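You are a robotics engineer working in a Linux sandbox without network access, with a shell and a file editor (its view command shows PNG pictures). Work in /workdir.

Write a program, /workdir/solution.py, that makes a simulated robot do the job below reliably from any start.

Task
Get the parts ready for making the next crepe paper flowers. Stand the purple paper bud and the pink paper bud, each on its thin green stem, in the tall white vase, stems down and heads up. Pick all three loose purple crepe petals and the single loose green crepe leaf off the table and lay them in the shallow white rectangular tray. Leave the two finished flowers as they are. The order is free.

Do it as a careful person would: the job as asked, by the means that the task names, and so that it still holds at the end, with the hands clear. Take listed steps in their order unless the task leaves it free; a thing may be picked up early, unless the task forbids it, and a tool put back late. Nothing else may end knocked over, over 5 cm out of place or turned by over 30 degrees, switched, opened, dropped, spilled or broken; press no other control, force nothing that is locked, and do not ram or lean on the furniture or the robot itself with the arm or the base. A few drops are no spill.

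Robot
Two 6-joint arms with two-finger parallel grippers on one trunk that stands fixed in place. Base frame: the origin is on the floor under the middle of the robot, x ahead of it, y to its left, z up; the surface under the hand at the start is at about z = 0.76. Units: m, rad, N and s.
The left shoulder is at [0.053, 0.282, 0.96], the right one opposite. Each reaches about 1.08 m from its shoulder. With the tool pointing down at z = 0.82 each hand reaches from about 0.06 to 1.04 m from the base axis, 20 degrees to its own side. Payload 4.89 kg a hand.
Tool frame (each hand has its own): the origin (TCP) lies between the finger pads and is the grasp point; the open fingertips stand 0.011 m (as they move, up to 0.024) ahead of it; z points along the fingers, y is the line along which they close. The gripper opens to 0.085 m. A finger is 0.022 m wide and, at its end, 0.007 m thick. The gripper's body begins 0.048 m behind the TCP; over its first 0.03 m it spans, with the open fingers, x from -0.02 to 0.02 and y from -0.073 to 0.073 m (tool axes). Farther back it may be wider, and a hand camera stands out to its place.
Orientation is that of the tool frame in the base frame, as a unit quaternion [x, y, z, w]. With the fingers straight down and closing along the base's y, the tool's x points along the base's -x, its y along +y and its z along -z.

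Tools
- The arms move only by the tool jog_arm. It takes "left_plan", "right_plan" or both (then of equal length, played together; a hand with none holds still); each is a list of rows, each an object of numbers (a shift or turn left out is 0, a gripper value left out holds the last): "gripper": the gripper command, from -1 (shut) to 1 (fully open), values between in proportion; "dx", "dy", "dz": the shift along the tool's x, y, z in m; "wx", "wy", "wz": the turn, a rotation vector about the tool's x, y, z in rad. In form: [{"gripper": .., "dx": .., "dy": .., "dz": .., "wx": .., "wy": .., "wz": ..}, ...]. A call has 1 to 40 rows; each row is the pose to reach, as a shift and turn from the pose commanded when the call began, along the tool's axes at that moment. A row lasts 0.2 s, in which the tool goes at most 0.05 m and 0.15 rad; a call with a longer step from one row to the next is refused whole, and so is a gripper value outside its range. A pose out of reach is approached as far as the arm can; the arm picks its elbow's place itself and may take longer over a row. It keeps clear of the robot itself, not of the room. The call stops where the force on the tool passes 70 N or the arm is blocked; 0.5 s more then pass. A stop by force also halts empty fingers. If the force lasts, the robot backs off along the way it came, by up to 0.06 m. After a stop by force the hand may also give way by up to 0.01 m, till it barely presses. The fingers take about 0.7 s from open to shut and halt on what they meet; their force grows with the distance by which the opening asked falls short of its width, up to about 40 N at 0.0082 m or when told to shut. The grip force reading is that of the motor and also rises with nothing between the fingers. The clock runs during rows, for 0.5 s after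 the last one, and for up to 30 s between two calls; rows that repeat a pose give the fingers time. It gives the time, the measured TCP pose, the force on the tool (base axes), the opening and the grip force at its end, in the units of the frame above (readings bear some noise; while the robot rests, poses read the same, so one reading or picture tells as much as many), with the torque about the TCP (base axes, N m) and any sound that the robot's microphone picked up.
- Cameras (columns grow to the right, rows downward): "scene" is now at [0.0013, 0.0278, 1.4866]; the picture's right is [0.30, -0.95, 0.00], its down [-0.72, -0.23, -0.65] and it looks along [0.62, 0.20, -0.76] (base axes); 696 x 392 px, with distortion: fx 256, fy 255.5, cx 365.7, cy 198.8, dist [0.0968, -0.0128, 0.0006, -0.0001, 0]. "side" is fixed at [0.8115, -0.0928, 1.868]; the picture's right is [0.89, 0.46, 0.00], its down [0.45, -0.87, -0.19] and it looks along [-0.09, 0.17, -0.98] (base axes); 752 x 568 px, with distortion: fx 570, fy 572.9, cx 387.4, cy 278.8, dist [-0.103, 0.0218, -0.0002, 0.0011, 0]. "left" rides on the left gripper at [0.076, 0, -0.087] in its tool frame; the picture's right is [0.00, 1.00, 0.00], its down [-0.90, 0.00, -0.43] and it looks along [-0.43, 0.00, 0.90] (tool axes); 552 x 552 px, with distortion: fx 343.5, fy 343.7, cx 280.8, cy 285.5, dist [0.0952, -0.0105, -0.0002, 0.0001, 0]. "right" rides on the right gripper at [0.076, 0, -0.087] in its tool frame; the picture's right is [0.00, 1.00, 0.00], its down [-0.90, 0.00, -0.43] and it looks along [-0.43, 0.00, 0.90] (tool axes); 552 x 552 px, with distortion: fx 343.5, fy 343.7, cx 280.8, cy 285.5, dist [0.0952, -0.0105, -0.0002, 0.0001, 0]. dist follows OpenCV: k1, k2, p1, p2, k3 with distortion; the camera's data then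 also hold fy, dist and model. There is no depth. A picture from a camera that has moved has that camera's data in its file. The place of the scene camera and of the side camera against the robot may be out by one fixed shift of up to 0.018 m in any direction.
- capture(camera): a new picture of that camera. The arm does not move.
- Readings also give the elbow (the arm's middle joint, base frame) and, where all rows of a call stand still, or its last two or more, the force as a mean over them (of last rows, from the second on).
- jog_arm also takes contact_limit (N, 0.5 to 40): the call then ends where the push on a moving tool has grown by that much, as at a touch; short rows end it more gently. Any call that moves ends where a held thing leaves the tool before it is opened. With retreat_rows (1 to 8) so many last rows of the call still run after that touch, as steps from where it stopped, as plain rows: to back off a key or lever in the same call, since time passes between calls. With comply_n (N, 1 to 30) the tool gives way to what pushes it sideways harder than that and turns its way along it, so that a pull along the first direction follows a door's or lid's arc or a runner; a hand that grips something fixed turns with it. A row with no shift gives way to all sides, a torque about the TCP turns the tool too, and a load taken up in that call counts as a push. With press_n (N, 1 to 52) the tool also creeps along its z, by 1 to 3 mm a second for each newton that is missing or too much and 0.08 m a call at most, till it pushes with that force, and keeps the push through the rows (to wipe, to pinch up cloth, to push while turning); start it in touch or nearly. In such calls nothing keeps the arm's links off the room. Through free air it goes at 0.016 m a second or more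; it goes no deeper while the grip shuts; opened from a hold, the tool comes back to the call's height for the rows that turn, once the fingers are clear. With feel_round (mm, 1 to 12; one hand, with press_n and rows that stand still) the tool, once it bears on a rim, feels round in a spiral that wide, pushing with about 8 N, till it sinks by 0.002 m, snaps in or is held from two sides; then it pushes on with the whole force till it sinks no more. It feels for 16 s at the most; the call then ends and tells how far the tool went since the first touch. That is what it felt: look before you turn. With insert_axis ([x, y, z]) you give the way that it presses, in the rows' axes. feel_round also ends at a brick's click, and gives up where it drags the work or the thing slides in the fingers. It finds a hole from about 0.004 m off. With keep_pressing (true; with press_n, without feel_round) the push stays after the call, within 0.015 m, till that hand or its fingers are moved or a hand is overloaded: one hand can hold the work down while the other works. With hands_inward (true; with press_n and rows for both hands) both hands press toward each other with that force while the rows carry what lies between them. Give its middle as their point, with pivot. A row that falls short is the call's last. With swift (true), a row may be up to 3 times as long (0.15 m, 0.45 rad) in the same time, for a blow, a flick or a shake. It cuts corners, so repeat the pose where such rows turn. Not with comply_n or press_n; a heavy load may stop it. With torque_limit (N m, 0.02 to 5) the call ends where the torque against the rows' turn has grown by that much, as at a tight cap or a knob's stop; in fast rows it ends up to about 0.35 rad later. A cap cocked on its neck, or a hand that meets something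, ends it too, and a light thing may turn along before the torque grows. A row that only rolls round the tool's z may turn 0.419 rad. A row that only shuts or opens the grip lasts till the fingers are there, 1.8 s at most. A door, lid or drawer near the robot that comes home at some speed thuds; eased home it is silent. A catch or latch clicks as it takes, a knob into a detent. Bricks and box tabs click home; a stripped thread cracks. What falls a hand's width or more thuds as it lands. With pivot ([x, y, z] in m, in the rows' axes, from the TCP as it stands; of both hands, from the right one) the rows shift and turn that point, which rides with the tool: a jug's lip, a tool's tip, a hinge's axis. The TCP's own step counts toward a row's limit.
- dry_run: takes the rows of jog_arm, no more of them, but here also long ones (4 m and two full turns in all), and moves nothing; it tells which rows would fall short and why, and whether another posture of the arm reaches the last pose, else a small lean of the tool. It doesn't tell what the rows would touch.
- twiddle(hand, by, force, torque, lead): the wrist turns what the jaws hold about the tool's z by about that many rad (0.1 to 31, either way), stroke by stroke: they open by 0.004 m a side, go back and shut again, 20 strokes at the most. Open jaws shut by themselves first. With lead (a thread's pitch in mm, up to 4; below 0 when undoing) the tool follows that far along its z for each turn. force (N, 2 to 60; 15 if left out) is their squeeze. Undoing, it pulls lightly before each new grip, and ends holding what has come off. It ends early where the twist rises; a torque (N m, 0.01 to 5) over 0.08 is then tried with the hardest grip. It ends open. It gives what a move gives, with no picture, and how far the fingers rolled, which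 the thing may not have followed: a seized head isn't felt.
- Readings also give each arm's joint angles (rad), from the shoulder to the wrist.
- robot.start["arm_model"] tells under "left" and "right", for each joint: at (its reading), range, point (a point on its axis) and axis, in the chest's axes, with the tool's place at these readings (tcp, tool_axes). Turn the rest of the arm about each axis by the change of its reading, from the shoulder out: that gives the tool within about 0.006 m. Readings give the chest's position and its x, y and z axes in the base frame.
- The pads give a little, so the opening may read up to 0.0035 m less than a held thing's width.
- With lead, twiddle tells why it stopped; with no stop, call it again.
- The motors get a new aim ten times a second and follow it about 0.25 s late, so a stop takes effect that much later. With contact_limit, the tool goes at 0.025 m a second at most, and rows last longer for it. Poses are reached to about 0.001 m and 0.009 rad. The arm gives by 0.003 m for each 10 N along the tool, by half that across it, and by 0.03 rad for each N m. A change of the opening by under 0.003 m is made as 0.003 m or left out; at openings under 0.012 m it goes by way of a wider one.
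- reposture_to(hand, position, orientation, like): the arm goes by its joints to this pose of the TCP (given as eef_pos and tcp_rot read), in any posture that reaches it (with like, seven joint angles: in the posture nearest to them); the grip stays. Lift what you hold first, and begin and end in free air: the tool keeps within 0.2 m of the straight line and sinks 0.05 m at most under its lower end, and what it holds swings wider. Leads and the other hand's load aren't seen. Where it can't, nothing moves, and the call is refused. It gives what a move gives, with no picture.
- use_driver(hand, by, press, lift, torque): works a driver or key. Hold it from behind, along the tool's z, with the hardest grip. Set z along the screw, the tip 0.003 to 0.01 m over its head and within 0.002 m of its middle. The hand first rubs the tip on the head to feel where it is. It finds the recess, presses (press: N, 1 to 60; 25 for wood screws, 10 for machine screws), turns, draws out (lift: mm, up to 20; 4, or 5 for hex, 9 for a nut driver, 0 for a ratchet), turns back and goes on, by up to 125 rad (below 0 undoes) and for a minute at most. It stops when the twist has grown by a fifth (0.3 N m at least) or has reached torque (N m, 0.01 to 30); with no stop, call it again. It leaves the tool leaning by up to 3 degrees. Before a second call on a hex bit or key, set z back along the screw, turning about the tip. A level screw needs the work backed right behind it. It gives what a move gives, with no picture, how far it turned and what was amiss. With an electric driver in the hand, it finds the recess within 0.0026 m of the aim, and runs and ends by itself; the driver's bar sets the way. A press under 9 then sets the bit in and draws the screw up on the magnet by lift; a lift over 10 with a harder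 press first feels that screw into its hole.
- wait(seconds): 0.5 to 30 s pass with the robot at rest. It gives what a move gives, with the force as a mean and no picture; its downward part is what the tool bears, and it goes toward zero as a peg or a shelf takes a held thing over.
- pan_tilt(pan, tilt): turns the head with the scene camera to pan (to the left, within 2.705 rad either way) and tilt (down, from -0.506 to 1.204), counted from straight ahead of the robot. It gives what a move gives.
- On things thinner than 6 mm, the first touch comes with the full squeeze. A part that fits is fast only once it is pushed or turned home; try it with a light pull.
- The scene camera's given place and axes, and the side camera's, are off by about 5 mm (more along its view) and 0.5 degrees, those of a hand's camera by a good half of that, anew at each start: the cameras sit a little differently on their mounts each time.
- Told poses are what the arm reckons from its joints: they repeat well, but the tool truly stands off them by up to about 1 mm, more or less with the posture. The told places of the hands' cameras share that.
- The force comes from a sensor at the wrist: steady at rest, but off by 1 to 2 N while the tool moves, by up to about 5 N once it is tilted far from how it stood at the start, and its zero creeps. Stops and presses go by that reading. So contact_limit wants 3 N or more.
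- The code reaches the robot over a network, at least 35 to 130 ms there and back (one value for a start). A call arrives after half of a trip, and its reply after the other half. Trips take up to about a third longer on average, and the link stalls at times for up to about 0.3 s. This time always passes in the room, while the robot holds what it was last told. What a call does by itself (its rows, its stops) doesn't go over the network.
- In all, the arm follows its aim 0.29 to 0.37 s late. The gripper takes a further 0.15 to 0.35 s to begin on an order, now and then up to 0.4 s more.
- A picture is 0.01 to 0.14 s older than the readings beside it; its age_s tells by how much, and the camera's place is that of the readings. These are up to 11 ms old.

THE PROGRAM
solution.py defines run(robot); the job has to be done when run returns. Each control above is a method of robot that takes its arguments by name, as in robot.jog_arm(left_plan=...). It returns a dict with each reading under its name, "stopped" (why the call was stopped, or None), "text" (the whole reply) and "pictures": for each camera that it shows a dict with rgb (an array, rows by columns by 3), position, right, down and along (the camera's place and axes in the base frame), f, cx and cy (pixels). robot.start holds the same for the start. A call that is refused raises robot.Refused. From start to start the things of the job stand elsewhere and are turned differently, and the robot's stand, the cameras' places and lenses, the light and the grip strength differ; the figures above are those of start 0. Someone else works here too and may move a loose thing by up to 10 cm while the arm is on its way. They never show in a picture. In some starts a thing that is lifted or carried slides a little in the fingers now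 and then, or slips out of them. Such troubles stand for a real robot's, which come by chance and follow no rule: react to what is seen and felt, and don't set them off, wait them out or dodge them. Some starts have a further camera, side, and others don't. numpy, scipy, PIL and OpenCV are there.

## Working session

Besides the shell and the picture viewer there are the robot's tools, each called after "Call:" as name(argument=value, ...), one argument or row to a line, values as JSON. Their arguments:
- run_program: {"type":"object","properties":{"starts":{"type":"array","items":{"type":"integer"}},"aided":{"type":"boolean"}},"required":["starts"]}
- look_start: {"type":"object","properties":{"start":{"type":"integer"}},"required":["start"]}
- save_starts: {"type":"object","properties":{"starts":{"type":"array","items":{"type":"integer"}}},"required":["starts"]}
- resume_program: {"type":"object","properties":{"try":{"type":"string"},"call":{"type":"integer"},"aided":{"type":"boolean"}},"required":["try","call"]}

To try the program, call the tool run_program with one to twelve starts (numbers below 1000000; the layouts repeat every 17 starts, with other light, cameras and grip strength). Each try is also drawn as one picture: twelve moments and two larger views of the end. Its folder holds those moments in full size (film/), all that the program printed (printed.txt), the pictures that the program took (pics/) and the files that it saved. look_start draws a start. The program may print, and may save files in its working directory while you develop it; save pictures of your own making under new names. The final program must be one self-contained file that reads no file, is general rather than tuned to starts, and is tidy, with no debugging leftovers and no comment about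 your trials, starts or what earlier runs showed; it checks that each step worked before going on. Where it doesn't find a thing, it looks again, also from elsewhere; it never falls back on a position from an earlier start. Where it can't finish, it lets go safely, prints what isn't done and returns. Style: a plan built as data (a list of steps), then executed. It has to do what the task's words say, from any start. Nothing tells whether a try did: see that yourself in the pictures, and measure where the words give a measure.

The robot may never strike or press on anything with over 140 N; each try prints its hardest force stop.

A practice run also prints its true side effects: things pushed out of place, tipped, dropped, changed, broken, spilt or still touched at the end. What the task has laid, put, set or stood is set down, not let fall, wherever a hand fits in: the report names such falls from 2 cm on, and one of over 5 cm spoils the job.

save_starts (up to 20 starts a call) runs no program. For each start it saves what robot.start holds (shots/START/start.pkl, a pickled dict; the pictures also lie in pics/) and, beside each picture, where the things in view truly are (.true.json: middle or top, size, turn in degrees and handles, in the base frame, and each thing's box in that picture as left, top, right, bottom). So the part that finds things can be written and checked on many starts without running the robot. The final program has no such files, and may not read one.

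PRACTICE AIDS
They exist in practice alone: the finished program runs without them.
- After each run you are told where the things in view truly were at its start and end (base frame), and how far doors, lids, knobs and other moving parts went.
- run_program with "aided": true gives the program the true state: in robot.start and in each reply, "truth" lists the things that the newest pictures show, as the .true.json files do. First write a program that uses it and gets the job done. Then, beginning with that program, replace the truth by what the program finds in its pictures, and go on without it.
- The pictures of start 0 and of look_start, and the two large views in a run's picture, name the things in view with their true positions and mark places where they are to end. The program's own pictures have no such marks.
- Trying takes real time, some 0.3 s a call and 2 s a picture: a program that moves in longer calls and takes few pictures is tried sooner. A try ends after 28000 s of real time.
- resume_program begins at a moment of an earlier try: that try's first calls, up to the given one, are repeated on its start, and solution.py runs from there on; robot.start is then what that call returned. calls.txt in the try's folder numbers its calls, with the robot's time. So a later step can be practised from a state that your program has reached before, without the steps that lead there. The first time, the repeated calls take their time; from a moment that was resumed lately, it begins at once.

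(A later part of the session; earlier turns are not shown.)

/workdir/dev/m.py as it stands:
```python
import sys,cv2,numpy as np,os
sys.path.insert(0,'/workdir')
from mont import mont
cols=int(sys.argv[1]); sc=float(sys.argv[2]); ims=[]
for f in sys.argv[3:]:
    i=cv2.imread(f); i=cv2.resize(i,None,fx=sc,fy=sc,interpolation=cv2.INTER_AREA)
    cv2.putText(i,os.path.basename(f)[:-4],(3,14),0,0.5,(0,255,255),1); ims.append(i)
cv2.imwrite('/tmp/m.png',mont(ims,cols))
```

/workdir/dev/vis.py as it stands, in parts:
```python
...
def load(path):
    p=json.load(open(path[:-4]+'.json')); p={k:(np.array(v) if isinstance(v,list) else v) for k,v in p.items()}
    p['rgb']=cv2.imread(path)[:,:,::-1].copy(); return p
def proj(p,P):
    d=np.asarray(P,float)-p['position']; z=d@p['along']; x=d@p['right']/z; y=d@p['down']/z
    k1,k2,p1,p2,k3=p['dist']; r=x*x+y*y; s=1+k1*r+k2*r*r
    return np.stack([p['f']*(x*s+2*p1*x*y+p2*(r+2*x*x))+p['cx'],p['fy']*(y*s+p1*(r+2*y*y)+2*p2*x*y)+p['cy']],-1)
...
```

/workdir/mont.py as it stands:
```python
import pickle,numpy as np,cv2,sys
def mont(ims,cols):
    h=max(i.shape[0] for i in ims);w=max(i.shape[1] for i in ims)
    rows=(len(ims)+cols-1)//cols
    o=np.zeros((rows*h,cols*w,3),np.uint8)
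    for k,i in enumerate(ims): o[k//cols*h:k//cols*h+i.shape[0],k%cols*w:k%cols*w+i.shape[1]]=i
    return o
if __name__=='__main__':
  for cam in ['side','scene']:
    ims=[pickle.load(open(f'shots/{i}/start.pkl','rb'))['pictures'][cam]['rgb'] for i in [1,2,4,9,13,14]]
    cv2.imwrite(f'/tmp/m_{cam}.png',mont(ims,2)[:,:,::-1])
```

Call:
run_program(
  starts=[34,35,36,37,38,39,43,44,46,47,48,49],
  aided=true,
)

```text
start 34: the program ran to its end; ended at 8 s after 8 calls; force stops 0; side effects: none; picture: runs/007_start34/film.png
truly, at the start (base frame, m): paper bud middle [0.934, 0.126, 0.767], turned -88.0 degrees; tall vase middle [0.99, -0.079, 0.855], turned -103.0 degrees; paper bud middle [0.975, 0.131, 0.767], turned -91.0 degrees; crepe petal middle [0.887, -0.214, 0.761], its own corners [[0.874, -0.189, 0.762], [0.868, -0.229, 0.762], [0.903, -0.233, 0.762], [0.905, -0.192, 0.762]], 100% lying open; petal tray middle [0.484, 0.07, 0.771], turned -147.0 degrees; crepe petal middle [0.717, 0.032, 0.761], its own corners [[0.691, 0.021, 0.762], [0.731, 0.011, 0.762], [0.737, 0.047, 0.762], [0.696, 0.052, 0.761]], 100% lying open; crepe petal middle [0.813, 0.156, 0.761], its own corners [[0.791, 0.138, 0.762], [0.831, 0.14, 0.762], [0.828, 0.175, 0.762], [0.788, 0.17, 0.761]], 100% lying open; crepe leaf middle [0.65, -0.25, 0.762], its own corners [[0.607, -0.264, 0.76], [0.681, -0.263, 0.76], [0.68, -0.236, 0.766], [0.607, -0.24, 0.766]], 100% lying open
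truly, at the end (base frame, m): paper bud middle [0.934, 0.126, 0.767], turned -88.0 degrees; tall vase middle [0.99, -0.079, 0.855], turned -103.0 degrees; paper bud middle [0.975, 0.131, 0.767], turned -91.0 degrees; crepe petal middle [0.887, -0.214, 0.761], its own corners [[0.874, -0.189, 0.762], [0.868, -0.229, 0.762], [0.903, -0.233, 0.762], [0.905, -0.192, 0.762]], 100% lying open; petal tray middle [0.484, 0.07, 0.771], turned -147.0 degrees; crepe petal middle [0.717, 0.032, 0.761], its own corners [[0.691, 0.021, 0.762], [0.731, 0.011, 0.762], [0.737, 0.047, 0.762], [0.696, 0.052, 0.761]], 100% lying open; crepe petal middle [0.813, 0.156, 0.761], its own corners [[0.791, 0.138, 0.762], [0.831, 0.14, 0.762], [0.828, 0.175, 0.762], [0.788, 0.17, 0.761]], 100% lying open; crepe leaf middle [0.65, -0.25, 0.762], its own corners [[0.607, -0.264, 0.76], [0.681, -0.263, 0.76], [0.68, -0.236, 0.766], [0.607, -0.24, 0.766]], 100% lying open
go t 1.2 p [0.4795, 0.2206, 1.2497] F [0.2, 0.1, -0.5] gap 0.0851 gf 0.0 stop None []
go t 2.9 p [0.4797, -0.2805, 1.2502] F [-1.3, -0.3, -0.4] gap 0.0851 gf 0.0 stop None []
go t 5.4 p [0.741, 0.1705, 1.2204] F [0.1, 0.1, -0.2] gap 0.0851 gf 0.1 stop None []
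go t 7.5 p [0.74, -0.2997, 1.2202] F [-0.3, 0.1, 0.3] gap 0.0851 gf 0.0 stop None []

start 35: the program ran to its end; ended at 6 s after 8 calls; force stops 0; side effects: none; picture: runs/007_start35/film.png
truly, at the start (base frame, m): paper bud middle [0.884, -0.024, 0.767], turned -88.0 degrees; tall vase middle [0.66, -0.251, 0.855], turned -66.0 degrees; paper bud middle [0.925, -0.019, 0.767], turned -91.0 degrees; crepe petal middle [0.837, -0.364, 0.761], its own corners [[0.824, -0.339, 0.762], [0.818, -0.379, 0.762], [0.853, -0.383, 0.762], [0.855, -0.342, 0.762]], 100% lying open; petal tray middle [0.537, 0.05, 0.771], turned -5.0 degrees; crepe petal middle [0.667, -0.118, 0.761], its own corners [[0.641, -0.13, 0.762], [0.681, -0.139, 0.762], [0.687, -0.103, 0.762], [0.646, -0.098, 0.761]], 100% lying open; crepe petal middle [0.763, 0.006, 0.761], its own corners [[0.741, -0.012, 0.762], [0.781, -0.011, 0.762], [0.778, 0.025, 0.762], [0.738, 0.02, 0.761]], 100% lying open; crepe leaf middle [0.6, -0.4, 0.762], its own corners [[0.557, -0.414, 0.76], [0.631, -0.414, 0.76], [0.63, -0.386, 0.766], [0.556, -0.39, 0.766]], 100% lying open
truly, at the end (base frame, m): paper bud middle [0.884, -0.024, 0.767], turned -88.0 degrees; tall vase middle [0.66, -0.251, 0.855], turned -66.0 degrees; paper bud middle [0.925, -0.019, 0.767], turned -91.0 degrees; crepe petal middle [0.837, -0.364, 0.761], its own corners [[0.824, -0.339, 0.762], [0.818, -0.379, 0.762], [0.853, -0.383, 0.762], [0.855, -0.342, 0.762]], 100% lying open; petal tray middle [0.537, 0.05, 0.771], turned -5.0 degrees; crepe petal middle [0.667, -0.118, 0.761], its own corners [[0.641, -0.13, 0.762], [0.681, -0.139, 0.762], [0.687, -0.103, 0.762], [0.646, -0.098, 0.761]],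 100% lying open; crepe petal middle [0.763, 0.006, 0.761], its own corners [[0.741, -0.012, 0.762], [0.781, -0.011, 0.762], [0.778, 0.025, 0.762], [0.738, 0.02, 0.761]], 100% lying open; crepe leaf middle [0.6, -0.4, 0.762], its own corners [[0.557, -0.414, 0.76], [0.631, -0.414, 0.76], [0.63, -0.386, 0.766], [0.556, -0.39, 0.766]], 100% lying open
go t 1.1 p [0.4802, 0.2203, 1.2504] F [0.2, -0.3, 0.4] gap 0.0851 gf 0.0 stop None []
go t 2.0 p [0.4801, -0.2799, 1.2501] F [0.1, -0.2, 0.1] gap 0.0851 gf 0.1 stop None []
go t 4.1 p [0.7394, 0.1696, 1.2199] F [0.3, -0.2, 0.2] gap 0.0851 gf 0.2 stop None []
go t 6.2 p [0.7402, -0.2998, 1.2194] F [0.2, -0.2, 0.0] gap 0.0851 gf 0.0 stop None []

start 36: the program ran to its end; ended at 8 s after 8 calls; force stops 0; side effects: none; picture: runs/007_start36/film.png
truly, at the start (base frame, m): paper bud middle [0.884, 0.026, 0.767], turned -88.0 degrees; tall vase middle [0.735, -0.237, 0.855], turned -89.0 degrees; paper bud middle [0.925, 0.031, 0.767], turned -91.0 degrees; crepe petal middle [0.837, -0.314, 0.761], its own corners [[0.824, -0.289, 0.762], [0.818, -0.329, 0.762], [0.853, -0.333, 0.762], [0.855, -0.292, 0.762]], 100% lying open; petal tray middle [0.475, -0.082, 0.771], turned -18.0 degrees; crepe petal middle [0.667, -0.068, 0.761], its own corners [[0.641, -0.08, 0.762], [0.681, -0.089, 0.762], [0.687, -0.053, 0.762], [0.646, -0.048, 0.761]], 100% lying open; crepe petal middle [0.763, 0.056, 0.761], its own corners [[0.741, 0.038, 0.762], [0.781, 0.039, 0.762], [0.778, 0.075, 0.762], [0.738, 0.07, 0.761]], 100% lying open; crepe leaf middle [0.6, -0.35, 0.762], its own corners [[0.557, -0.364, 0.76], [0.631, -0.364, 0.76], [0.63, -0.336, 0.766], [0.556, -0.34, 0.766]], 100% lying open
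truly, at the end (base frame, m): paper bud middle [0.884, 0.026, 0.767], turned -88.0 degrees; tall vase middle [0.735, -0.237, 0.855], turned -89.0 degrees; paper bud middle [0.925, 0.031, 0.767], turned -91.0 degrees; crepe petal middle [0.837, -0.314, 0.761], its own corners [[0.824, -0.289, 0.762], [0.818, -0.329, 0.762], [0.853, -0.333, 0.762], [0.855, -0.292, 0.762]], 100% lying open; petal tray middle [0.475, -0.082, 0.771], turned -18.0 degrees; crepe petal middle [0.667, -0.068, 0.761], its own corners [[0.641, -0.08, 0.762], [0.681, -0.089, 0.762], [0.687, -0.053, 0.762], [0.646, -0.048, 0.761]], 100% lying open; crepe petal middle [0.763, 0.056, 0.761], its own corners [[0.741, 0.038, 0.762], [0.781, 0.039, 0.762], [0.778, 0.075, 0.762], [0.738, 0.07, 0.761]], 100% lying open; crepe leaf middle [0.6, -0.35, 0.762], its own corners [[0.557, -0.364, 0.76], [0.631, -0.364, 0.76], [0.63, -0.336, 0.766], [0.556, -0.34, 0.766]], 100% lying open
go t 1.6 p [0.4801, 0.2206, 1.2502] F [-0.2, 0.3, -0.5] gap 0.0853 gf 0.0 stop None []
go t 2.9 p [0.4797, -0.2799, 1.2499] F [-0.9, -0.2, 0.4] gap 0.0853 gf 0.1 stop None []
go t 4.9 p [0.7402, 0.1693, 1.2198] F [0.0, 0.4, 0.1] gap 0.0853 gf 0.0 stop None []
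go t 7.7 p [0.7401, -0.2997, 1.2193] F [-0.3, 0.2, 0.0] gap 0.0853 gf 0.0 stop None []

start 37: the program ran to its end; ended at 7 s after 8 calls; force stops 0; side effects: none; picture: runs/007_start37/film.png
truly, at the start (base frame, m): paper bud middle [0.884, 0.076, 0.767], turned -88.0 degrees; tall vase middle [0.784, -0.054, 0.855], turned 74.0 degrees; paper bud middle [0.925, 0.081, 0.767], turned -91.0 degrees; crepe petal middle [0.837, -0.264, 0.761], its own corners [[0.824, -0.239, 0.762], [0.818, -0.279, 0.762], [0.853, -0.283, 0.762], [0.855, -0.242, 0.762]], 100% lying open; petal tray middle [0.449, 0.13, 0.771], turned 52.0 degrees; crepe petal middle [0.667, -0.018, 0.761], its own corners [[0.641, -0.029, 0.762], [0.681, -0.039, 0.762], [0.687, -0.003, 0.762], [0.646, 0.002, 0.761]], 100% lying open; crepe petal middle [0.763, 0.106, 0.761], its own corners [[0.741, 0.088, 0.762], [0.781, 0.09, 0.762], [0.778, 0.125, 0.762], [0.738, 0.12, 0.761]], 100% lying open; crepe leaf middle [0.6, -0.3, 0.762], its own corners [[0.557, -0.314, 0.76], [0.631, -0.313, 0.76], [0.63, -0.286, 0.766], [0.557, -0.29, 0.766]], 100% lying open
truly, at the end (base frame, m): paper bud middle [0.884, 0.076, 0.767], turned -88.0 degrees; tall vase middle [0.784, -0.054, 0.855], turned 74.0 degrees; paper bud middle [0.925, 0.081, 0.767], turned -91.0 degrees; crepe petal middle [0.837, -0.264, 0.761], its own corners [[0.824, -0.239, 0.762], [0.818, -0.279, 0.762], [0.853, -0.283, 0.762], [0.855, -0.242, 0.762]], 100% lying open; petal tray middle [0.449, 0.13, 0.771], turned 52.0 degrees; crepe petal middle [0.667, -0.018, 0.761], its own corners [[0.641, -0.029, 0.762], [0.681, -0.039, 0.762], [0.687, -0.003, 0.762], [0.646, 0.002, 0.761]], 100%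 lying open; crepe petal middle [0.763, 0.106, 0.761], its own corners [[0.741, 0.088, 0.762], [0.781, 0.09, 0.762], [0.778, 0.125, 0.762], [0.738, 0.12, 0.761]], 100% lying open; crepe leaf middle [0.6, -0.3, 0.762], its own corners [[0.557, -0.314, 0.76], [0.631, -0.313, 0.76], [0.63, -0.286, 0.766], [0.557, -0.29, 0.766]], 100% lying open
go t 1.2 p [0.4797, 0.2206, 1.2502] F [-0.1, 0.0, 0.0] gap 0.0851 gf 0.0 stop None []
go t 2.7 p [0.4793, -0.28, 1.2498] F [-0.5, 0.1, 0.1] gap 0.0851 gf 0.1 stop None []
go t 4.9 p [0.7405, 0.1693, 1.2193] F [-0.2, -0.2, -0.5] gap 0.0851 gf 0.0 stop None []
go t 6.8 p [0.7406, -0.2997, 1.2203] F [-0.7, -0.2, -1.0] gap 0.0851 gf 0.0 stop None []

start 38: the program ran to its end; ended at 7 s after 8 calls; force stops 0; side effects: none; picture: runs/007_start38/film.png
truly, at the start (base frame, m): paper bud middle [0.834, 0.126, 0.767], turned -88.0 degrees; tall vase middle [0.676, -0.106, 0.855], turned -166.0 degrees; paper bud middle [0.875, 0.131, 0.767], turned -91.0 degrees; crepe petal middle [0.787, -0.214, 0.761], its own corners [[0.774, -0.189, 0.762], [0.768, -0.229, 0.762], [0.803, -0.233, 0.762], [0.805, -0.192, 0.762]], 100% lying open; petal tray middle [0.467, 0.1, 0.771], turned -82.0 degrees; crepe petal middle [0.617, 0.032, 0.761], its own corners [[0.591, 0.02, 0.762], [0.631, 0.011, 0.762], [0.637, 0.047, 0.762], [0.596, 0.052, 0.761]], 100% lying open; crepe petal middle [0.713, 0.156, 0.761], its own corners [[0.691, 0.138, 0.762], [0.732, 0.139, 0.762], [0.728, 0.175, 0.762], [0.688, 0.17, 0.761]], 100% lying open; crepe leaf middle [0.55, -0.25, 0.762], its own corners [[0.507, -0.264, 0.76], [0.581, -0.264, 0.76], [0.58, -0.236, 0.766], [0.506, -0.24, 0.766]], 100% lying open
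truly, at the end (base frame, m): paper bud middle [0.834, 0.126, 0.767], turned -88.0 degrees; tall vase middle [0.676, -0.106, 0.855], turned -166.0 degrees; paper bud middle [0.875, 0.131, 0.767], turned -91.0 degrees; crepe petal middle [0.787, -0.214, 0.761], its own corners [[0.774, -0.189, 0.762], [0.768, -0.229, 0.762], [0.803, -0.233, 0.762], [0.805, -0.192, 0.762]], 100% lying open; petal tray middle [0.467, 0.1, 0.771], turned -82.0 degrees; crepe petal middle [0.617, 0.032, 0.761], its own corners [[0.591, 0.02, 0.762], [0.631, 0.011, 0.762], [0.637, 0.047, 0.762], [0.596, 0.052, 0.761]], 100% lying open; crepe petal middle [0.713, 0.156, 0.761], its own corners [[0.691, 0.138, 0.762], [0.732, 0.139, 0.762], [0.728, 0.175, 0.762], [0.688, 0.17, 0.761]], 100% lying open; crepe leaf middle [0.55, -0.25, 0.762], its own corners [[0.507, -0.264, 0.76], [0.581, -0.264, 0.76], [0.58, -0.236, 0.766], [0.506, -0.24, 0.766]], 100% lying open; glue gun middle [0.763, -0.488, 0.821], turned -90.0 degrees
go t 1.1 p [0.4798, 0.2205, 1.2499] F [0.6, -0.2, -0.5] gap 0.0852 gf 0.0 stop None []
go t 2.4 p [0.4801, -0.2804, 1.2499] F [-1.2, 0.3, -0.2] gap 0.0852 gf 0.2 stop None []
go t 4.5 p [0.7404, 0.1695, 1.2203] F [-0.1, -0.5, -0.1] gap 0.0852 gf 0.0 stop None []
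go t 6.3 p [0.7403, -0.2989, 1.2202] F [-1.9, 0.2, 1.3] gap 0.0852 gf 0.1 stop None []

start 39: the program ran to its end; ended at 8 s after 8 calls; force stops 0; side effects: none; picture: runs/007_start39/film.png
truly, at the start (base frame, m): paper bud middle [0.834, 0.176, 0.767], turned -88.0 degrees; tall vase middle [0.657, -0.103, 0.855], turned -37.0 degrees; paper bud middle [0.875, 0.181, 0.767], turned -91.0 degrees; crepe petal middle [0.787, -0.164, 0.761], its own corners [[0.774, -0.139, 0.762], [0.768, -0.179, 0.762], [0.803, -0.183, 0.762], [0.805, -0.142, 0.762]], 100% lying open; petal tray middle [0.417, 0.156, 0.771], turned -35.0 degrees; crepe petal middle [0.617, 0.082, 0.761], its own corners [[0.591, 0.071, 0.762], [0.631, 0.061, 0.762], [0.637, 0.097, 0.762], [0.596, 0.102, 0.761]], 100% lying open; crepe petal middle [0.713, 0.206, 0.761], its own corners [[0.691, 0.188, 0.762], [0.731, 0.19, 0.762], [0.728, 0.225, 0.762], [0.688, 0.22, 0.761]], 100% lying open; crepe leaf middle [0.55, -0.2, 0.762], its own corners [[0.507, -0.214, 0.76], [0.581, -0.213, 0.76], [0.58, -0.186, 0.766], [0.507, -0.19, 0.766]], 100% lying open
truly, at the end (base frame, m): paper bud middle [0.834, 0.176, 0.767], turned -88.0 degrees; tall vase middle [0.657, -0.103, 0.855], turned -37.0 degrees; paper bud middle [0.875, 0.181, 0.767], turned -91.0 degrees; crepe petal middle [0.787, -0.164, 0.761], its own corners [[0.774, -0.139, 0.762], [0.768, -0.179, 0.762], [0.803, -0.183, 0.762], [0.805, -0.142, 0.762]], 100% lying open; petal tray middle [0.417, 0.156, 0.771], turned -35.0 degrees; crepe petal middle [0.617, 0.082, 0.761], its own corners [[0.591, 0.071, 0.762], [0.631, 0.061, 0.762], [0.637, 0.097, 0.762], [0.596, 0.102, 0.761]], 100%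 lying open; crepe petal middle [0.713, 0.206, 0.761], its own corners [[0.691, 0.188, 0.762], [0.731, 0.19, 0.762], [0.728, 0.225, 0.762], [0.688, 0.22, 0.761]], 100% lying open; crepe leaf middle [0.55, -0.2, 0.762], its own corners [[0.507, -0.214, 0.76], [0.581, -0.213, 0.76], [0.58, -0.186, 0.766], [0.507, -0.19, 0.766]], 100% lying open; glue gun middle [0.763, -0.438, 0.821], turned -90.0 degrees; glue gun switch middle [0.723, -0.422, 0.797], turned to -12.0 degrees (shut -12.0, open 12.0)
truly, parts that move: glue gun switch turns from -12 (shut) to 12 (open) degrees: -12 at the start, -12 to -12 on the way, -12 at the end; glue gun trigger turns from 0 (shut) to 18 (open) degrees: -0 at the start, -0 to -0 on the way, -0 at the end
go t 1.2 p [0.4797, 0.22, 1.2501] F [0.0, 0.0, 0.1] gap 0.0853 gf 0.2 stop None []
go t 2.9 p [0.48, -0.2805, 1.2498] F [-0.4, 0.3, -0.1] gap 0.0853 gf 0.0 stop None []
go t 5.3 p [0.7407, 0.1702, 1.2199] F [-0.4, -0.2, -0.9] gap 0.0853 gf 0.1 stop None []
go t 7.3 p [0.7405, -0.2997, 1.2208] F [-0.8, 0.6, -0.4] gap 0.0853 gf 0.1 stop None []

start 43: the program ran to its end; ended at 7 s after 8 calls; force stops 0; side effects: none; picture: runs/007_start43/film.png
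truly, at the start (base frame, m): paper bud middle [0.784, -0.024, 0.767], turned -88.0 degrees; tall vase middle [0.858, -0.219, 0.855], turned 176.0 degrees; paper bud middle [0.825, -0.019, 0.767], turned -91.0 degrees; crepe petal middle [0.737, -0.364, 0.761], its own corners [[0.724, -0.339, 0.762], [0.718, -0.379, 0.762], [0.753, -0.383, 0.762], [0.755, -0.342, 0.762]], 100% lying open; petal tray middle [0.524, -0.248, 0.771], turned -12.0 degrees; crepe petal middle [0.567, -0.118, 0.761], its own corners [[0.541, -0.129, 0.762], [0.581, -0.139, 0.762], [0.587, -0.103, 0.762], [0.546, -0.098, 0.761]], 100% lying open; crepe petal middle [0.663, 0.006, 0.761], its own corners [[0.641, -0.012, 0.762], [0.681, -0.01, 0.762], [0.678, 0.025, 0.762], [0.638, 0.02, 0.761]], 100% lying open; crepe leaf middle [0.5, -0.4, 0.762], its own corners [[0.457, -0.414, 0.76], [0.531, -0.413, 0.76], [0.53, -0.386, 0.766], [0.457, -0.39, 0.766]], 100% lying open
truly, at the end (base frame, m): paper bud middle [0.784, -0.024, 0.767], turned -88.0 degrees; tall vase middle [0.858, -0.219, 0.855], turned 176.0 degrees; paper bud middle [0.825, -0.019, 0.767], turned -91.0 degrees; crepe petal middle [0.737, -0.364, 0.761], its own corners [[0.724, -0.339, 0.762], [0.718, -0.379, 0.762], [0.753, -0.383, 0.762], [0.755, -0.342, 0.762]], 100% lying open; petal tray middle [0.524, -0.248, 0.771], turned -12.0 degrees; crepe petal middle [0.567, -0.118, 0.761], its own corners [[0.541, -0.129, 0.762], [0.581, -0.139, 0.762], [0.587, -0.103, 0.762], [0.546, -0.098, 0.761]], 100% lying open; crepe petal middle [0.663, 0.006, 0.761], its own corners [[0.641, -0.012, 0.762], [0.681, -0.01, 0.762], [0.678, 0.025, 0.762], [0.638, 0.02, 0.761]], 100% lying open; crepe leaf middle [0.5, -0.4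, 0.762], its own corners [[0.457, -0.414, 0.76], [0.531, -0.413, 0.76], [0.53, -0.386, 0.766], [0.457, -0.39, 0.766]], 100% lying open; crepe paper roll middle [1.093, 0.148, 1.409], turned 0.0 degrees; magenta crepe paper roll middle [1.093, 0.085, 1.409], turned -1.0 degrees; crepe paper roll middle [1.093, 0.018, 1.409], turned -1.0 degrees; pink paper flower middle [0.925, -0.411, 0.792], turned -90.0 degrees
go t 1.6 p [0.4793, 0.22, 1.2504] F [-0.1, 0.2, -0.4] gap 0.0851 gf 0.1 stop None []
go t 3.0 p [0.4797, -0.2797, 1.25] F [-0.6, 0.3, 0.9] gap 0.0851 gf 0.1 stop None []
go t 5.0 p [0.7401, 0.1695, 1.219] F [0.5, 0.7, -0.8] gap 0.0851 gf 0.1 stop None []
go t 7.0 p [0.7397, -0.3002, 1.2206] F [0.0, -0.2, 0.3] gap 0.0851 gf 0.1 stop None []

start 44: the program ran to its end; ended at 7 s after 8 calls; force stops 0; side effects: none; picture: runs/007_start44/film.png
truly, at the start (base frame, m): paper bud middle [0.834, 0.126, 0.767], turned -88.0 degrees; tall vase middle [0.726, -0.331, 0.855], turned -104.0 degrees; paper bud middle [0.875, 0.131, 0.767], turned -91.0 degrees; crepe petal middle [0.787, -0.214, 0.761], its own corners [[0.774, -0.189, 0.762], [0.768, -0.229, 0.762], [0.803, -0.233, 0.762], [0.805, -0.192, 0.762]], 100% lying open; petal tray middle [0.482, -0.087, 0.771], turned 77.0 degrees; crepe petal middle [0.617, 0.032, 0.761], its own corners [[0.591, 0.02, 0.762], [0.631, 0.011, 0.762], [0.637, 0.047, 0.762], [0.596, 0.052, 0.761]], 100% lying open; crepe petal middle [0.713, 0.156, 0.761], its own corners [[0.691, 0.138, 0.762], [0.732, 0.139, 0.762], [0.728, 0.175, 0.762], [0.688, 0.17, 0.761]], 100% lying open; crepe leaf middle [0.55, -0.25, 0.762], its own corners [[0.507, -0.264, 0.76], [0.581, -0.264, 0.76], [0.58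, -0.236, 0.766], [0.506, -0.24, 0.766]], 100% lying open
truly, at the end (base frame, m): paper bud middle [0.834, 0.126, 0.767], turned -88.0 degrees; tall vase middle [0.726, -0.331, 0.855], turned -104.0 degrees; paper bud middle [0.875, 0.131, 0.767], turned -91.0 degrees; crepe petal middle [0.787, -0.214, 0.761], its own corners [[0.774, -0.189, 0.762], [0.768, -0.229, 0.762], [0.803, -0.233, 0.762], [0.805, -0.192, 0.762]], 100% lying open; petal tray middle [0.482, -0.087, 0.771], turned 77.0 degrees; crepe petal middle [0.617, 0.032, 0.761], its own corners [[0.591, 0.02, 0.762], [0.631, 0.011, 0.762], [0.637, 0.047, 0.762], [0.596, 0.052, 0.761]], 100% lying open; crepe petal middle [0.713, 0.156, 0.761], its own corners [[0.691, 0.138, 0.762], [0.732, 0.139, 0.762], [0.728, 0.175, 0.762], [0.688, 0.17, 0.761]], 100% lying open; crepe leaf middle [0.55, -0.25, 0.762], its own corners [[0.507, -0.264, 0.76], [0.581, -0.264, 0.76], [0.58, -0.236, 0.766], [0.506, -0.24, 0.766]], 100% lying open; ribbon spool middle [1.108, -0.328, 1.402], turned -50.0 degrees; ribbon spool middle [1.108, -0.24, 1.402], turned -90.0 degrees; crepe paper roll middle [1.143, 0.168, 1.409], turned -1.0 degrees; glue gun middle [0.763, -0.488, 0.821], turned -90.0 degrees
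go t 1.2 p [0.4802, 0.2207, 1.2499] F [0.0, -0.3, 0.7] gap 0.0851 gf 0.0 stop None []
go t 2.7 p [0.48, -0.28, 1.2498] F [0.0, 0.3, -1.0] gap 0.0851 gf 0.0 stop None []
go t 4.9 p [0.7399, 0.1692, 1.2196] F [0.0, 0.5, 1.4] gap 0.0851 gf 0.1 stop None []
go t 6.9 p [0.74, -0.2995, 1.22] F [-0.8, 0.3, -0.1] gap 0.0851 gf 0.1 stop None []

start 46: the program ran to its end; ended at 8 s after 8 calls; force stops 0; side effects: none; picture: runs/007_start46/film.png
truly, at the start (base frame, m): paper bud middle [0.884, 0.076, 0.767], turned -88.0 degrees; tall vase middle [0.68, -0.151, 0.855], turned 149.0 degrees; paper bud middle [0.925, 0.081, 0.767], turned -91.0 degrees; crepe petal middle [0.837, -0.264, 0.761], its own corners [[0.824, -0.239, 0.762], [0.818, -0.279, 0.762], [0.853, -0.283, 0.762], [0.855, -0.242, 0.762]], 100% lying open; petal tray middle [0.427, 0.141, 0.771], turned 22.0 degrees; crepe petal middle [0.667, -0.018, 0.761], its own corners [[0.641, -0.03, 0.762], [0.681, -0.039, 0.762], [0.687, -0.003, 0.762], [0.646, 0.002, 0.761]], 100% lying open; crepe petal middle [0.763, 0.106, 0.761], its own corners [[0.741, 0.088, 0.762], [0.781, 0.089, 0.762], [0.778, 0.125, 0.762], [0.738, 0.12, 0.761]], 100% lying open; crepe leaf middle [0.6, -0.3, 0.762], its own corners [[0.557, -0.314, 0.76], [0.631, -0.314, 0.76], [0.63, -0.286, 0.766], [0.556, -0.29, 0.766]], 100% lying open
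truly, at the end (base frame, m): paper bud middle [0.884, 0.076, 0.767], turned -88.0 degrees; tall vase middle [0.68, -0.151, 0.855], turned 149.0 degrees; paper bud middle [0.925, 0.081, 0.767], turned -91.0 degrees; crepe petal middle [0.837, -0.264, 0.761], its own corners [[0.824, -0.239, 0.762], [0.818, -0.279, 0.762], [0.853, -0.283, 0.762], [0.855, -0.242, 0.762]], 100% lying open; petal tray middle [0.427, 0.141, 0.771], turned 22.0 degrees; crepe petal middle [0.667, -0.018, 0.761], its own corners [[0.641, -0.03, 0.762], [0.681, -0.039, 0.762], [0.687, -0.003, 0.762], [0.646, 0.002, 0.761]], 100% lying open; crepe petal middle [0.763, 0.106, 0.761], its own corners [[0.741, 0.088, 0.762], [0.781, 0.089, 0.762], [0.778, 0.125, 0.762], [0.738, 0.12, 0.761]], 100% lying open; crepe leaf middle [0.6, -0.3, 0.762], its own corners [[0.557, -0.314, 0.76], [0.631, -0.314, 0.76], [0.63, -0.286, 0.766], [0.556, -0.29, 0.766]], 100% lying open
go t 1.2 p [0.4799, 0.2206, 1.2501] F [-0.5, 0.3, 0.0] gap 0.0853 gf 0.1 stop None []
go t 2.3 p [0.4798, -0.2797, 1.2494] F [0.1, -0.1, -0.3] gap 0.0853 gf 0.0 stop None []
go t 4.5 p [0.7398, 0.1697, 1.2196] F [-0.2, -0.4, 0.1] gap 0.0853 gf 0.0 stop None []
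go t 7.3 p [0.7389, -0.3, 1.2204] F [-0.6, -0.2, 0.2] gap 0.0853 gf 0.0 stop None []

start 47: the program ran to its end; ended at 7 s after 8 calls; force stops 0; side effects: none; picture: runs/007_start47/film.png
truly, at the start (base frame, m): paper bud middle [0.784, 0.026, 0.767], turned -88.0 degrees; tall vase middle [0.425, -0.149, 0.855], turned -15.0 degrees; paper bud middle [0.825, 0.031, 0.767], turned -91.0 degrees; crepe petal middle [0.737, -0.314, 0.761], its own corners [[0.724, -0.289, 0.762], [0.718, -0.329, 0.762], [0.753, -0.333, 0.762], [0.755, -0.292, 0.762]], 100% lying open; petal tray middle [0.486, 0.072, 0.771], turned -113.0 degrees; crepe petal middle [0.567, -0.068, 0.761], its own corners [[0.541, -0.08, 0.762], [0.581, -0.089, 0.762], [0.587, -0.053, 0.762], [0.546, -0.048, 0.761]], 100% lying open; crepe petal middle [0.663, 0.056, 0.761], its own corners [[0.641, 0.038, 0.762], [0.681, 0.039, 0.762], [0.678, 0.075, 0.762], [0.638, 0.07, 0.761]], 100% lying open; crepe leaf middle [0.5, -0.35, 0.762], its own corners [[0.457, -0.364, 0.76], [0.531, -0.364, 0.76], [0.53, -0.336, 0.766], [0.456, -0.34, 0.766]], 100% lying open
truly, at the end (base frame, m): paper bud middle [0.784, 0.026, 0.767], turned -88.0 degrees; tall vase middle [0.425, -0.149, 0.855], turned -15.0 degrees; paper bud middle [0.825, 0.031, 0.767], turned -91.0 degrees; crepe petal middle [0.737, -0.314, 0.761], its own corners [[0.724, -0.289, 0.762], [0.718, -0.329, 0.762], [0.753, -0.333, 0.762], [0.755, -0.292, 0.762]], 100% lying open; petal tray middle [0.486, 0.072, 0.771], turned -113.0 degrees; crepe petal middle [0.567, -0.068, 0.761], its own corners [[0.541, -0.08, 0.762], [0.581, -0.089, 0.762], [0.587, -0.053, 0.762], [0.546, -0.048, 0.761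]], 100% lying open; crepe petal middle [0.663, 0.056, 0.761], its own corners [[0.641, 0.038, 0.762], [0.681, 0.039, 0.762], [0.678, 0.075, 0.762], [0.638, 0.07, 0.761]], 100% lying open; crepe leaf middle [0.5, -0.35, 0.762], its own corners [[0.457, -0.364, 0.76], [0.531, -0.364, 0.76], [0.53, -0.336, 0.766], [0.456, -0.34, 0.766]], 100% lying open; pink paper flower middle [0.925, -0.361, 0.792], turned -90.0 degrees
go t 1.1 p [0.4801, 0.2199, 1.2503] F [0.2, 0.0, -0.2] gap 0.0853 gf 0.1 stop None []
go t 2.2 p [0.4801, -0.2801, 1.2502] F [-0.2, 0.2, -0.3] gap 0.0853 gf 0.0 stop None []
go t 4.4 p [0.7399, 0.1697, 1.2196] F [-0.6, 0.9, 0.5] gap 0.0853 gf 0.1 stop None []
go t 6.3 p [0.7402, -0.2994, 1.2197] F [0.2, -0.8, 0.1] gap 0.0853 gf 0.1 stop None []

start 48: the program ran to its end; ended at 7 s after 8 calls; force stops 0; side effects: none; picture: runs/007_start48/film.png
truly, at the start (base frame, m): paper bud middle [0.884, 0.076, 0.767], turned -88.0 degrees; tall vase middle [0.775, 0.021, 0.855], turned 170.0 degrees; paper bud middle [0.925, 0.081, 0.767], turned -91.0 degrees; crepe petal middle [0.837, -0.264, 0.761], its own corners [[0.824, -0.239, 0.762], [0.818, -0.279, 0.762], [0.853, -0.283, 0.762], [0.855, -0.242, 0.762]], 100% lying open; petal tray middle [0.521, -0.122, 0.771], turned -64.0 degrees; crepe petal middle [0.667, -0.018, 0.761], its own corners [[0.641, -0.03, 0.762], [0.681, -0.039, 0.762], [0.687, -0.003, 0.762], [0.646, 0.002, 0.761]], 100% lying open; crepe petal middle [0.763, 0.106, 0.761], its own corners [[0.741, 0.088, 0.762], [0.781, 0.089, 0.762], [0.778, 0.125, 0.762], [0.738, 0.12, 0.761]], 100% lying open; crepe leaf middle [0.6, -0.3, 0.762], its own corners [[0.557, -0.314, 0.76], [0.631, -0.314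, 0.76], [0.63, -0.286, 0.766], [0.556, -0.29, 0.766]], 100% lying open
truly, at the end (base frame, m): paper bud middle [0.884, 0.076, 0.767], turned -88.0 degrees; tall vase middle [0.775, 0.021, 0.855], turned 170.0 degrees; paper bud middle [0.925, 0.081, 0.767], turned -91.0 degrees; crepe petal middle [0.837, -0.264, 0.761], its own corners [[0.824, -0.239, 0.762], [0.818, -0.279, 0.762], [0.853, -0.283, 0.762], [0.855, -0.242, 0.762]], 100% lying open; petal tray middle [0.521, -0.122, 0.771], turned -64.0 degrees; crepe petal middle [0.667, -0.018, 0.761], its own corners [[0.641, -0.03, 0.762], [0.681, -0.039, 0.762], [0.687, -0.003, 0.762], [0.646, 0.002, 0.761]], 100% lying open; crepe petal middle [0.763, 0.106, 0.761], its own corners [[0.741, 0.088, 0.762], [0.781, 0.089, 0.762], [0.778, 0.125, 0.762], [0.738, 0.12, 0.761]], 100% lying open; crepe leaf middle [0.6, -0.3, 0.762], its own corners [[0.557, -0.314, 0.76], [0.631, -0.314, 0.76], [0.63, -0.286, 0.766], [0.556, -0.29, 0.766]], 100% lying open
go t 1.2 p [0.4795, 0.2205, 1.2496] F [-0.2, 0.1, 0.0] gap 0.0853 gf 0.1 stop None []
go t 2.4 p [0.4795, -0.2797, 1.2498] F [-0.1, 0.0, -0.3] gap 0.0853 gf 0.1 stop None []
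go t 4.8 p [0.7403, 0.1701, 1.2211] F [0.2, -0.7, 0.6] gap 0.0853 gf 0.0 stop None []
go t 6.8 p [0.7409, -0.2992, 1.2201] F [-0.3, -0.3, 0.0] gap 0.0853 gf 0.1 stop None []

start 49: the program ran to its end; ended at 6 s after 8 calls; force stops 0; side effects: none; picture: runs/007_start49/film.png
truly, at the start (base frame, m): paper bud middle [0.884, 0.026, 0.767], turned -88.0 degrees; tall vase middle [0.801, -0.055, 0.855], turned -179.0 degrees; paper bud middle [0.925, 0.031, 0.767], turned -91.0 degrees; crepe petal middle [0.837, -0.314, 0.761], its own corners [[0.824, -0.289, 0.762], [0.818, -0.329, 0.762], [0.853, -0.333, 0.762], [0.855, -0.292, 0.762]], 100% lying open; petal tray middle [0.546, 0.106, 0.771], turned -167.0 degrees; crepe petal middle [0.667, -0.068, 0.761], its own corners [[0.641, -0.08, 0.762], [0.681, -0.089, 0.762], [0.687, -0.053, 0.762], [0.646, -0.048, 0.761]], 100% lying open; crepe petal middle [0.763, 0.056, 0.761], its own corners [[0.741, 0.038, 0.762], [0.781, 0.039, 0.762], [0.778, 0.075, 0.762], [0.738, 0.07, 0.761]], 100% lying open; crepe leaf middle [0.6, -0.35, 0.762], its own corners [[0.557, -0.364, 0.76], [0.631, -0.364, 0.76], [0.63, -0.336, 0.766], [0.556, -0.34, 0.766]], 100% lying open
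truly, at the end (base frame, m): paper bud middle [0.884, 0.026, 0.767], turned -88.0 degrees; tall vase middle [0.801, -0.055, 0.855], turned -179.0 degrees; paper bud middle [0.925, 0.031, 0.767], turned -91.0 degrees; crepe petal middle [0.837, -0.314, 0.761], its own corners [[0.824, -0.289, 0.762], [0.818, -0.329, 0.762], [0.853, -0.333, 0.762], [0.855, -0.292, 0.762]], 100% lying open; petal tray middle [0.546, 0.106, 0.771], turned -167.0 degrees; crepe petal middle [0.667, -0.068, 0.761], its own corners [[0.641, -0.08, 0.762], [0.681, -0.089, 0.762], [0.687, -0.053, 0.762], [0.646, -0.048, 0.761]], 100% lying open; crepe petal middle [0.763, 0.056, 0.761], its own corners [[0.741, 0.038, 0.762], [0.781, 0.039, 0.762], [0.778, 0.075, 0.762], [0.738, 0.07, 0.761]], 100% lying open; crepe leaf middle [0.6, -0.35, 0.762], its own corners [[0.557, -0.364, 0.76], [0.631, -0.364, 0.76], [0.63, -0.336, 0.766], [0.556, -0.34, 0.766]], 100% lying open
go t 1.1 p [0.4799, 0.2199, 1.2506] F [0.3, 1.3, 0.4] gap 0.0851 gf 0.1 stop None []
go t 2.3 p [0.4797, -0.28, 1.25] F [0.5, 0.2, -0.8] gap 0.0851 gf 0.0 stop None []
go t 4.3 p [0.74, 0.1704, 1.22] F [-0.3, -0.1, 0.2] gap 0.0851 gf 0.1 stop None []
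go t 6.2 p [0.7403, -0.3001, 1.2205] F [0.2, -1.6, -0.5] gap 0.0851 gf 0.0 stop None []
```

```bash
cd /workdir; python3 dev/m.py 4 0.8 $(for s in 34 43 47 48; do ls runs/007_start$s/pics/*_{left,right}.png | grep -v /000_ | sort; done)
```

```text
(no output)
```

View /tmp/m.png

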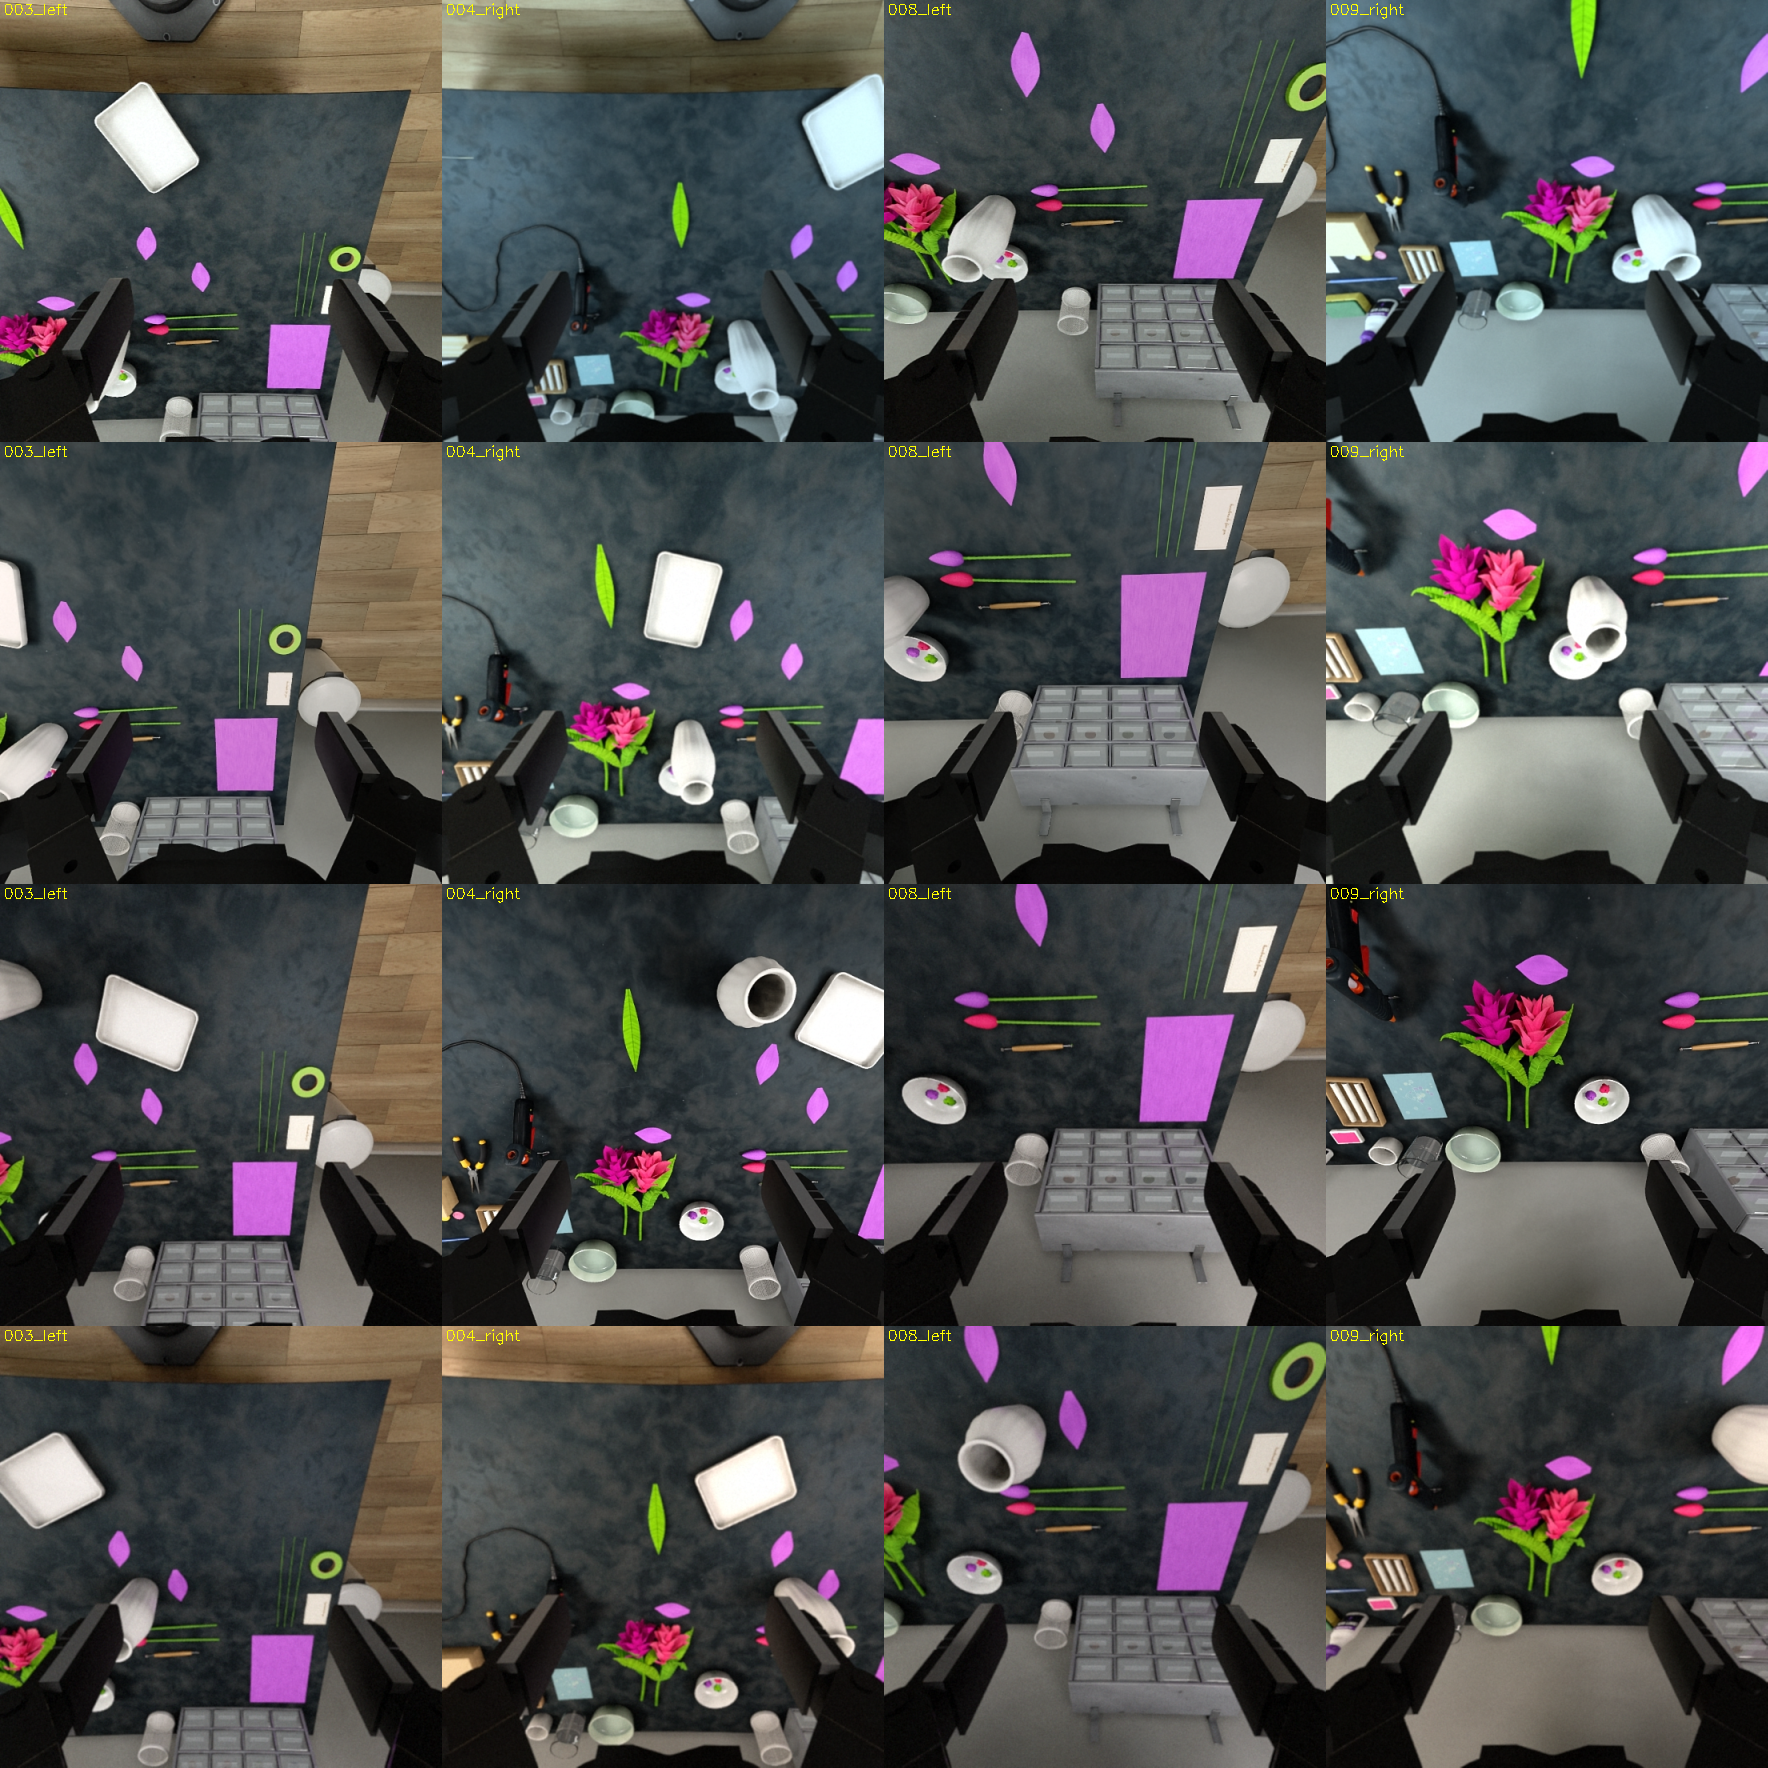

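```bash
cd /workdir; cat > dev/data.py <<'E'
import glob,json,sys,os,numpy as np
sys.path[:0]=['/workdir','/workdir/dev']
from vis import load,proj
def layout(n):
    th={}
    for f in glob.glob(f'/workdir/shots/{n%17}/pics/*.true.json'):
        for t in json.load(open(f))['things']: th[(t['name'],tuple(t['centre']))]=t
    o={}
    for k in sorted(th): o.setdefault(k[0],[]).append(th[k])
    return o
def surveys():
    for d in sorted(glob.glob('/workdir/runs/007_start*')):
        n=int(d.split('start')[-1])
        yield n,[load(f) for f in sorted(glob.glob(d+'/pics/*.png')) if '/000_' not in f]
def starts():
    for d in sorted(glob.glob('/workdir/shots/*'),key=lambda s:int(s.split('/')[-1])):
        yield int(d.split('/')[-1]),[load(d+f'/pics/000_{c}.png') for c in ('left','right')]
E
cat > /tmp/a.py <<'E'
import sys; sys.path[:0]=['/workdir/dev']
from data import *; import cv2, itertools
S={}
for n,ps in itertools.chain(surveys(),starts()):
    L=layout(n); o=np.array(L['crepe leaf'][0]['centre'])-[0.65,-0.25,0.002]
    v=np.array(L['tall vase'][0]['centre'])
    pts={'petal':[t['centre'] for t in L['crepe petal']],'leaf':[L['crepe leaf'][0]['centre']],'pbud':[o+[0.937,0.038,0.012]],'kbud':[o+[0.974,0.043,0.012]],'stem':[o+[0.932,0.18,0.005]],
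      'mag':[o+[0.975,-0.31,0.05]],'pinkfl':[o+[0.98,-0.235,0.05]],'tray':[L['petal tray'][0]['centre']],'vase':[v-[0,0,0.02]],'table':[o+[0.6,-0.4,0],o+[0.65,0.28,0],o+[0.5,-0.5,0],o+[0.85,0.28,0]]}
    for p in ps:
        hsv=cv2.cvtColor(cv2.GaussianBlur(p['rgb'],(0,0),0.8).astype(np.float32)/255,cv2.COLOR_RGB2HSV)
        for k,P in pts.items():
            for q in P:
                q=np.array(q); u=proj(p,q)
                if not(5<u[0]<545 and 5<u[1]<(335 if not 190<u[0]<370 else 480)): continue
                seg=q+np.linspace(0,0.4,30)[:,None]*(p['position']-q)
                if k!='vase' and (np.linalg.norm((seg-v)[:,:2],axis=1)[seg[:,2]<0.96]<0.06).any(): continue
                w=hsv[int(u[1])-4:int(u[1])+5,int(u[0])-4:int(u[0])+5].reshape(-1,3)
                w=w[np.argsort(-w[:,1]*w[:,2])[:(6 if k in('stem','pbud','kbud') else 60)]]
                S.setdefault(k,[]).append(np.median(w,0))
for k,a in S.items():
    a=np.array(a); print(k,len(a),*[np.percentile(a[:,i],[0,5,50,95,100]).round(2 if i else 0) for i in range(3)])
E
python3 /tmp/a.py
```

```text
petal 261 [271. 285. 292. 301. 305.] [0.37 0.42 0.51 0.57 0.61] [0.68 0.77 0.92 1.   1.  ]
leaf 58 [78. 79. 82. 85. 88.] [0.91 0.93 0.95 0.97 0.97] [0.61 0.69 0.81 0.93 0.99]
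pbud 48 [277. 284. 292. 301. 302.] [0.44 0.47 0.52 0.56 0.57] [0.77 0.8  0.9  0.99 0.99]
kbud 52 [331. 336. 339. 342. 344.] [0.64 0.73 0.77 0.8  0.83] [0.79 0.83 0.92 0.99 1.  ]
stem 63 [ 86.  88.  93.  98. 100.] [0.46 0.47 0.52 0.59 0.6 ] [0.41 0.47 0.58 0.72 0.81]
tray 87 [  0.   0.  60. 192. 270.] [0.   0.   0.01 0.08 0.14] [0.76 0.87 1.   1.   1.  ]
table 223 [ 32. 104. 191. 202. 208.] [0.03 0.07 0.15 0.27 0.54] [0.15 0.18 0.27 0.41 0.9 ]
mag 37 [308. 315. 321. 326. 329.] [0.68 0.77 0.93 0.96 0.96] [0.49 0.54 0.73 0.88 0.99]
pinkfl 61 [329. 336. 340. 344. 345.] [0.59 0.61 0.73 0.8  0.82] [0.69 0.79 0.93 0.99 1.  ]
vase 70 [ 22.  29.  50. 172. 280.] [0.   0.02 0.05 0.14 0.4 ] [0.05 0.3  0.78 0.97 1.  ]
```

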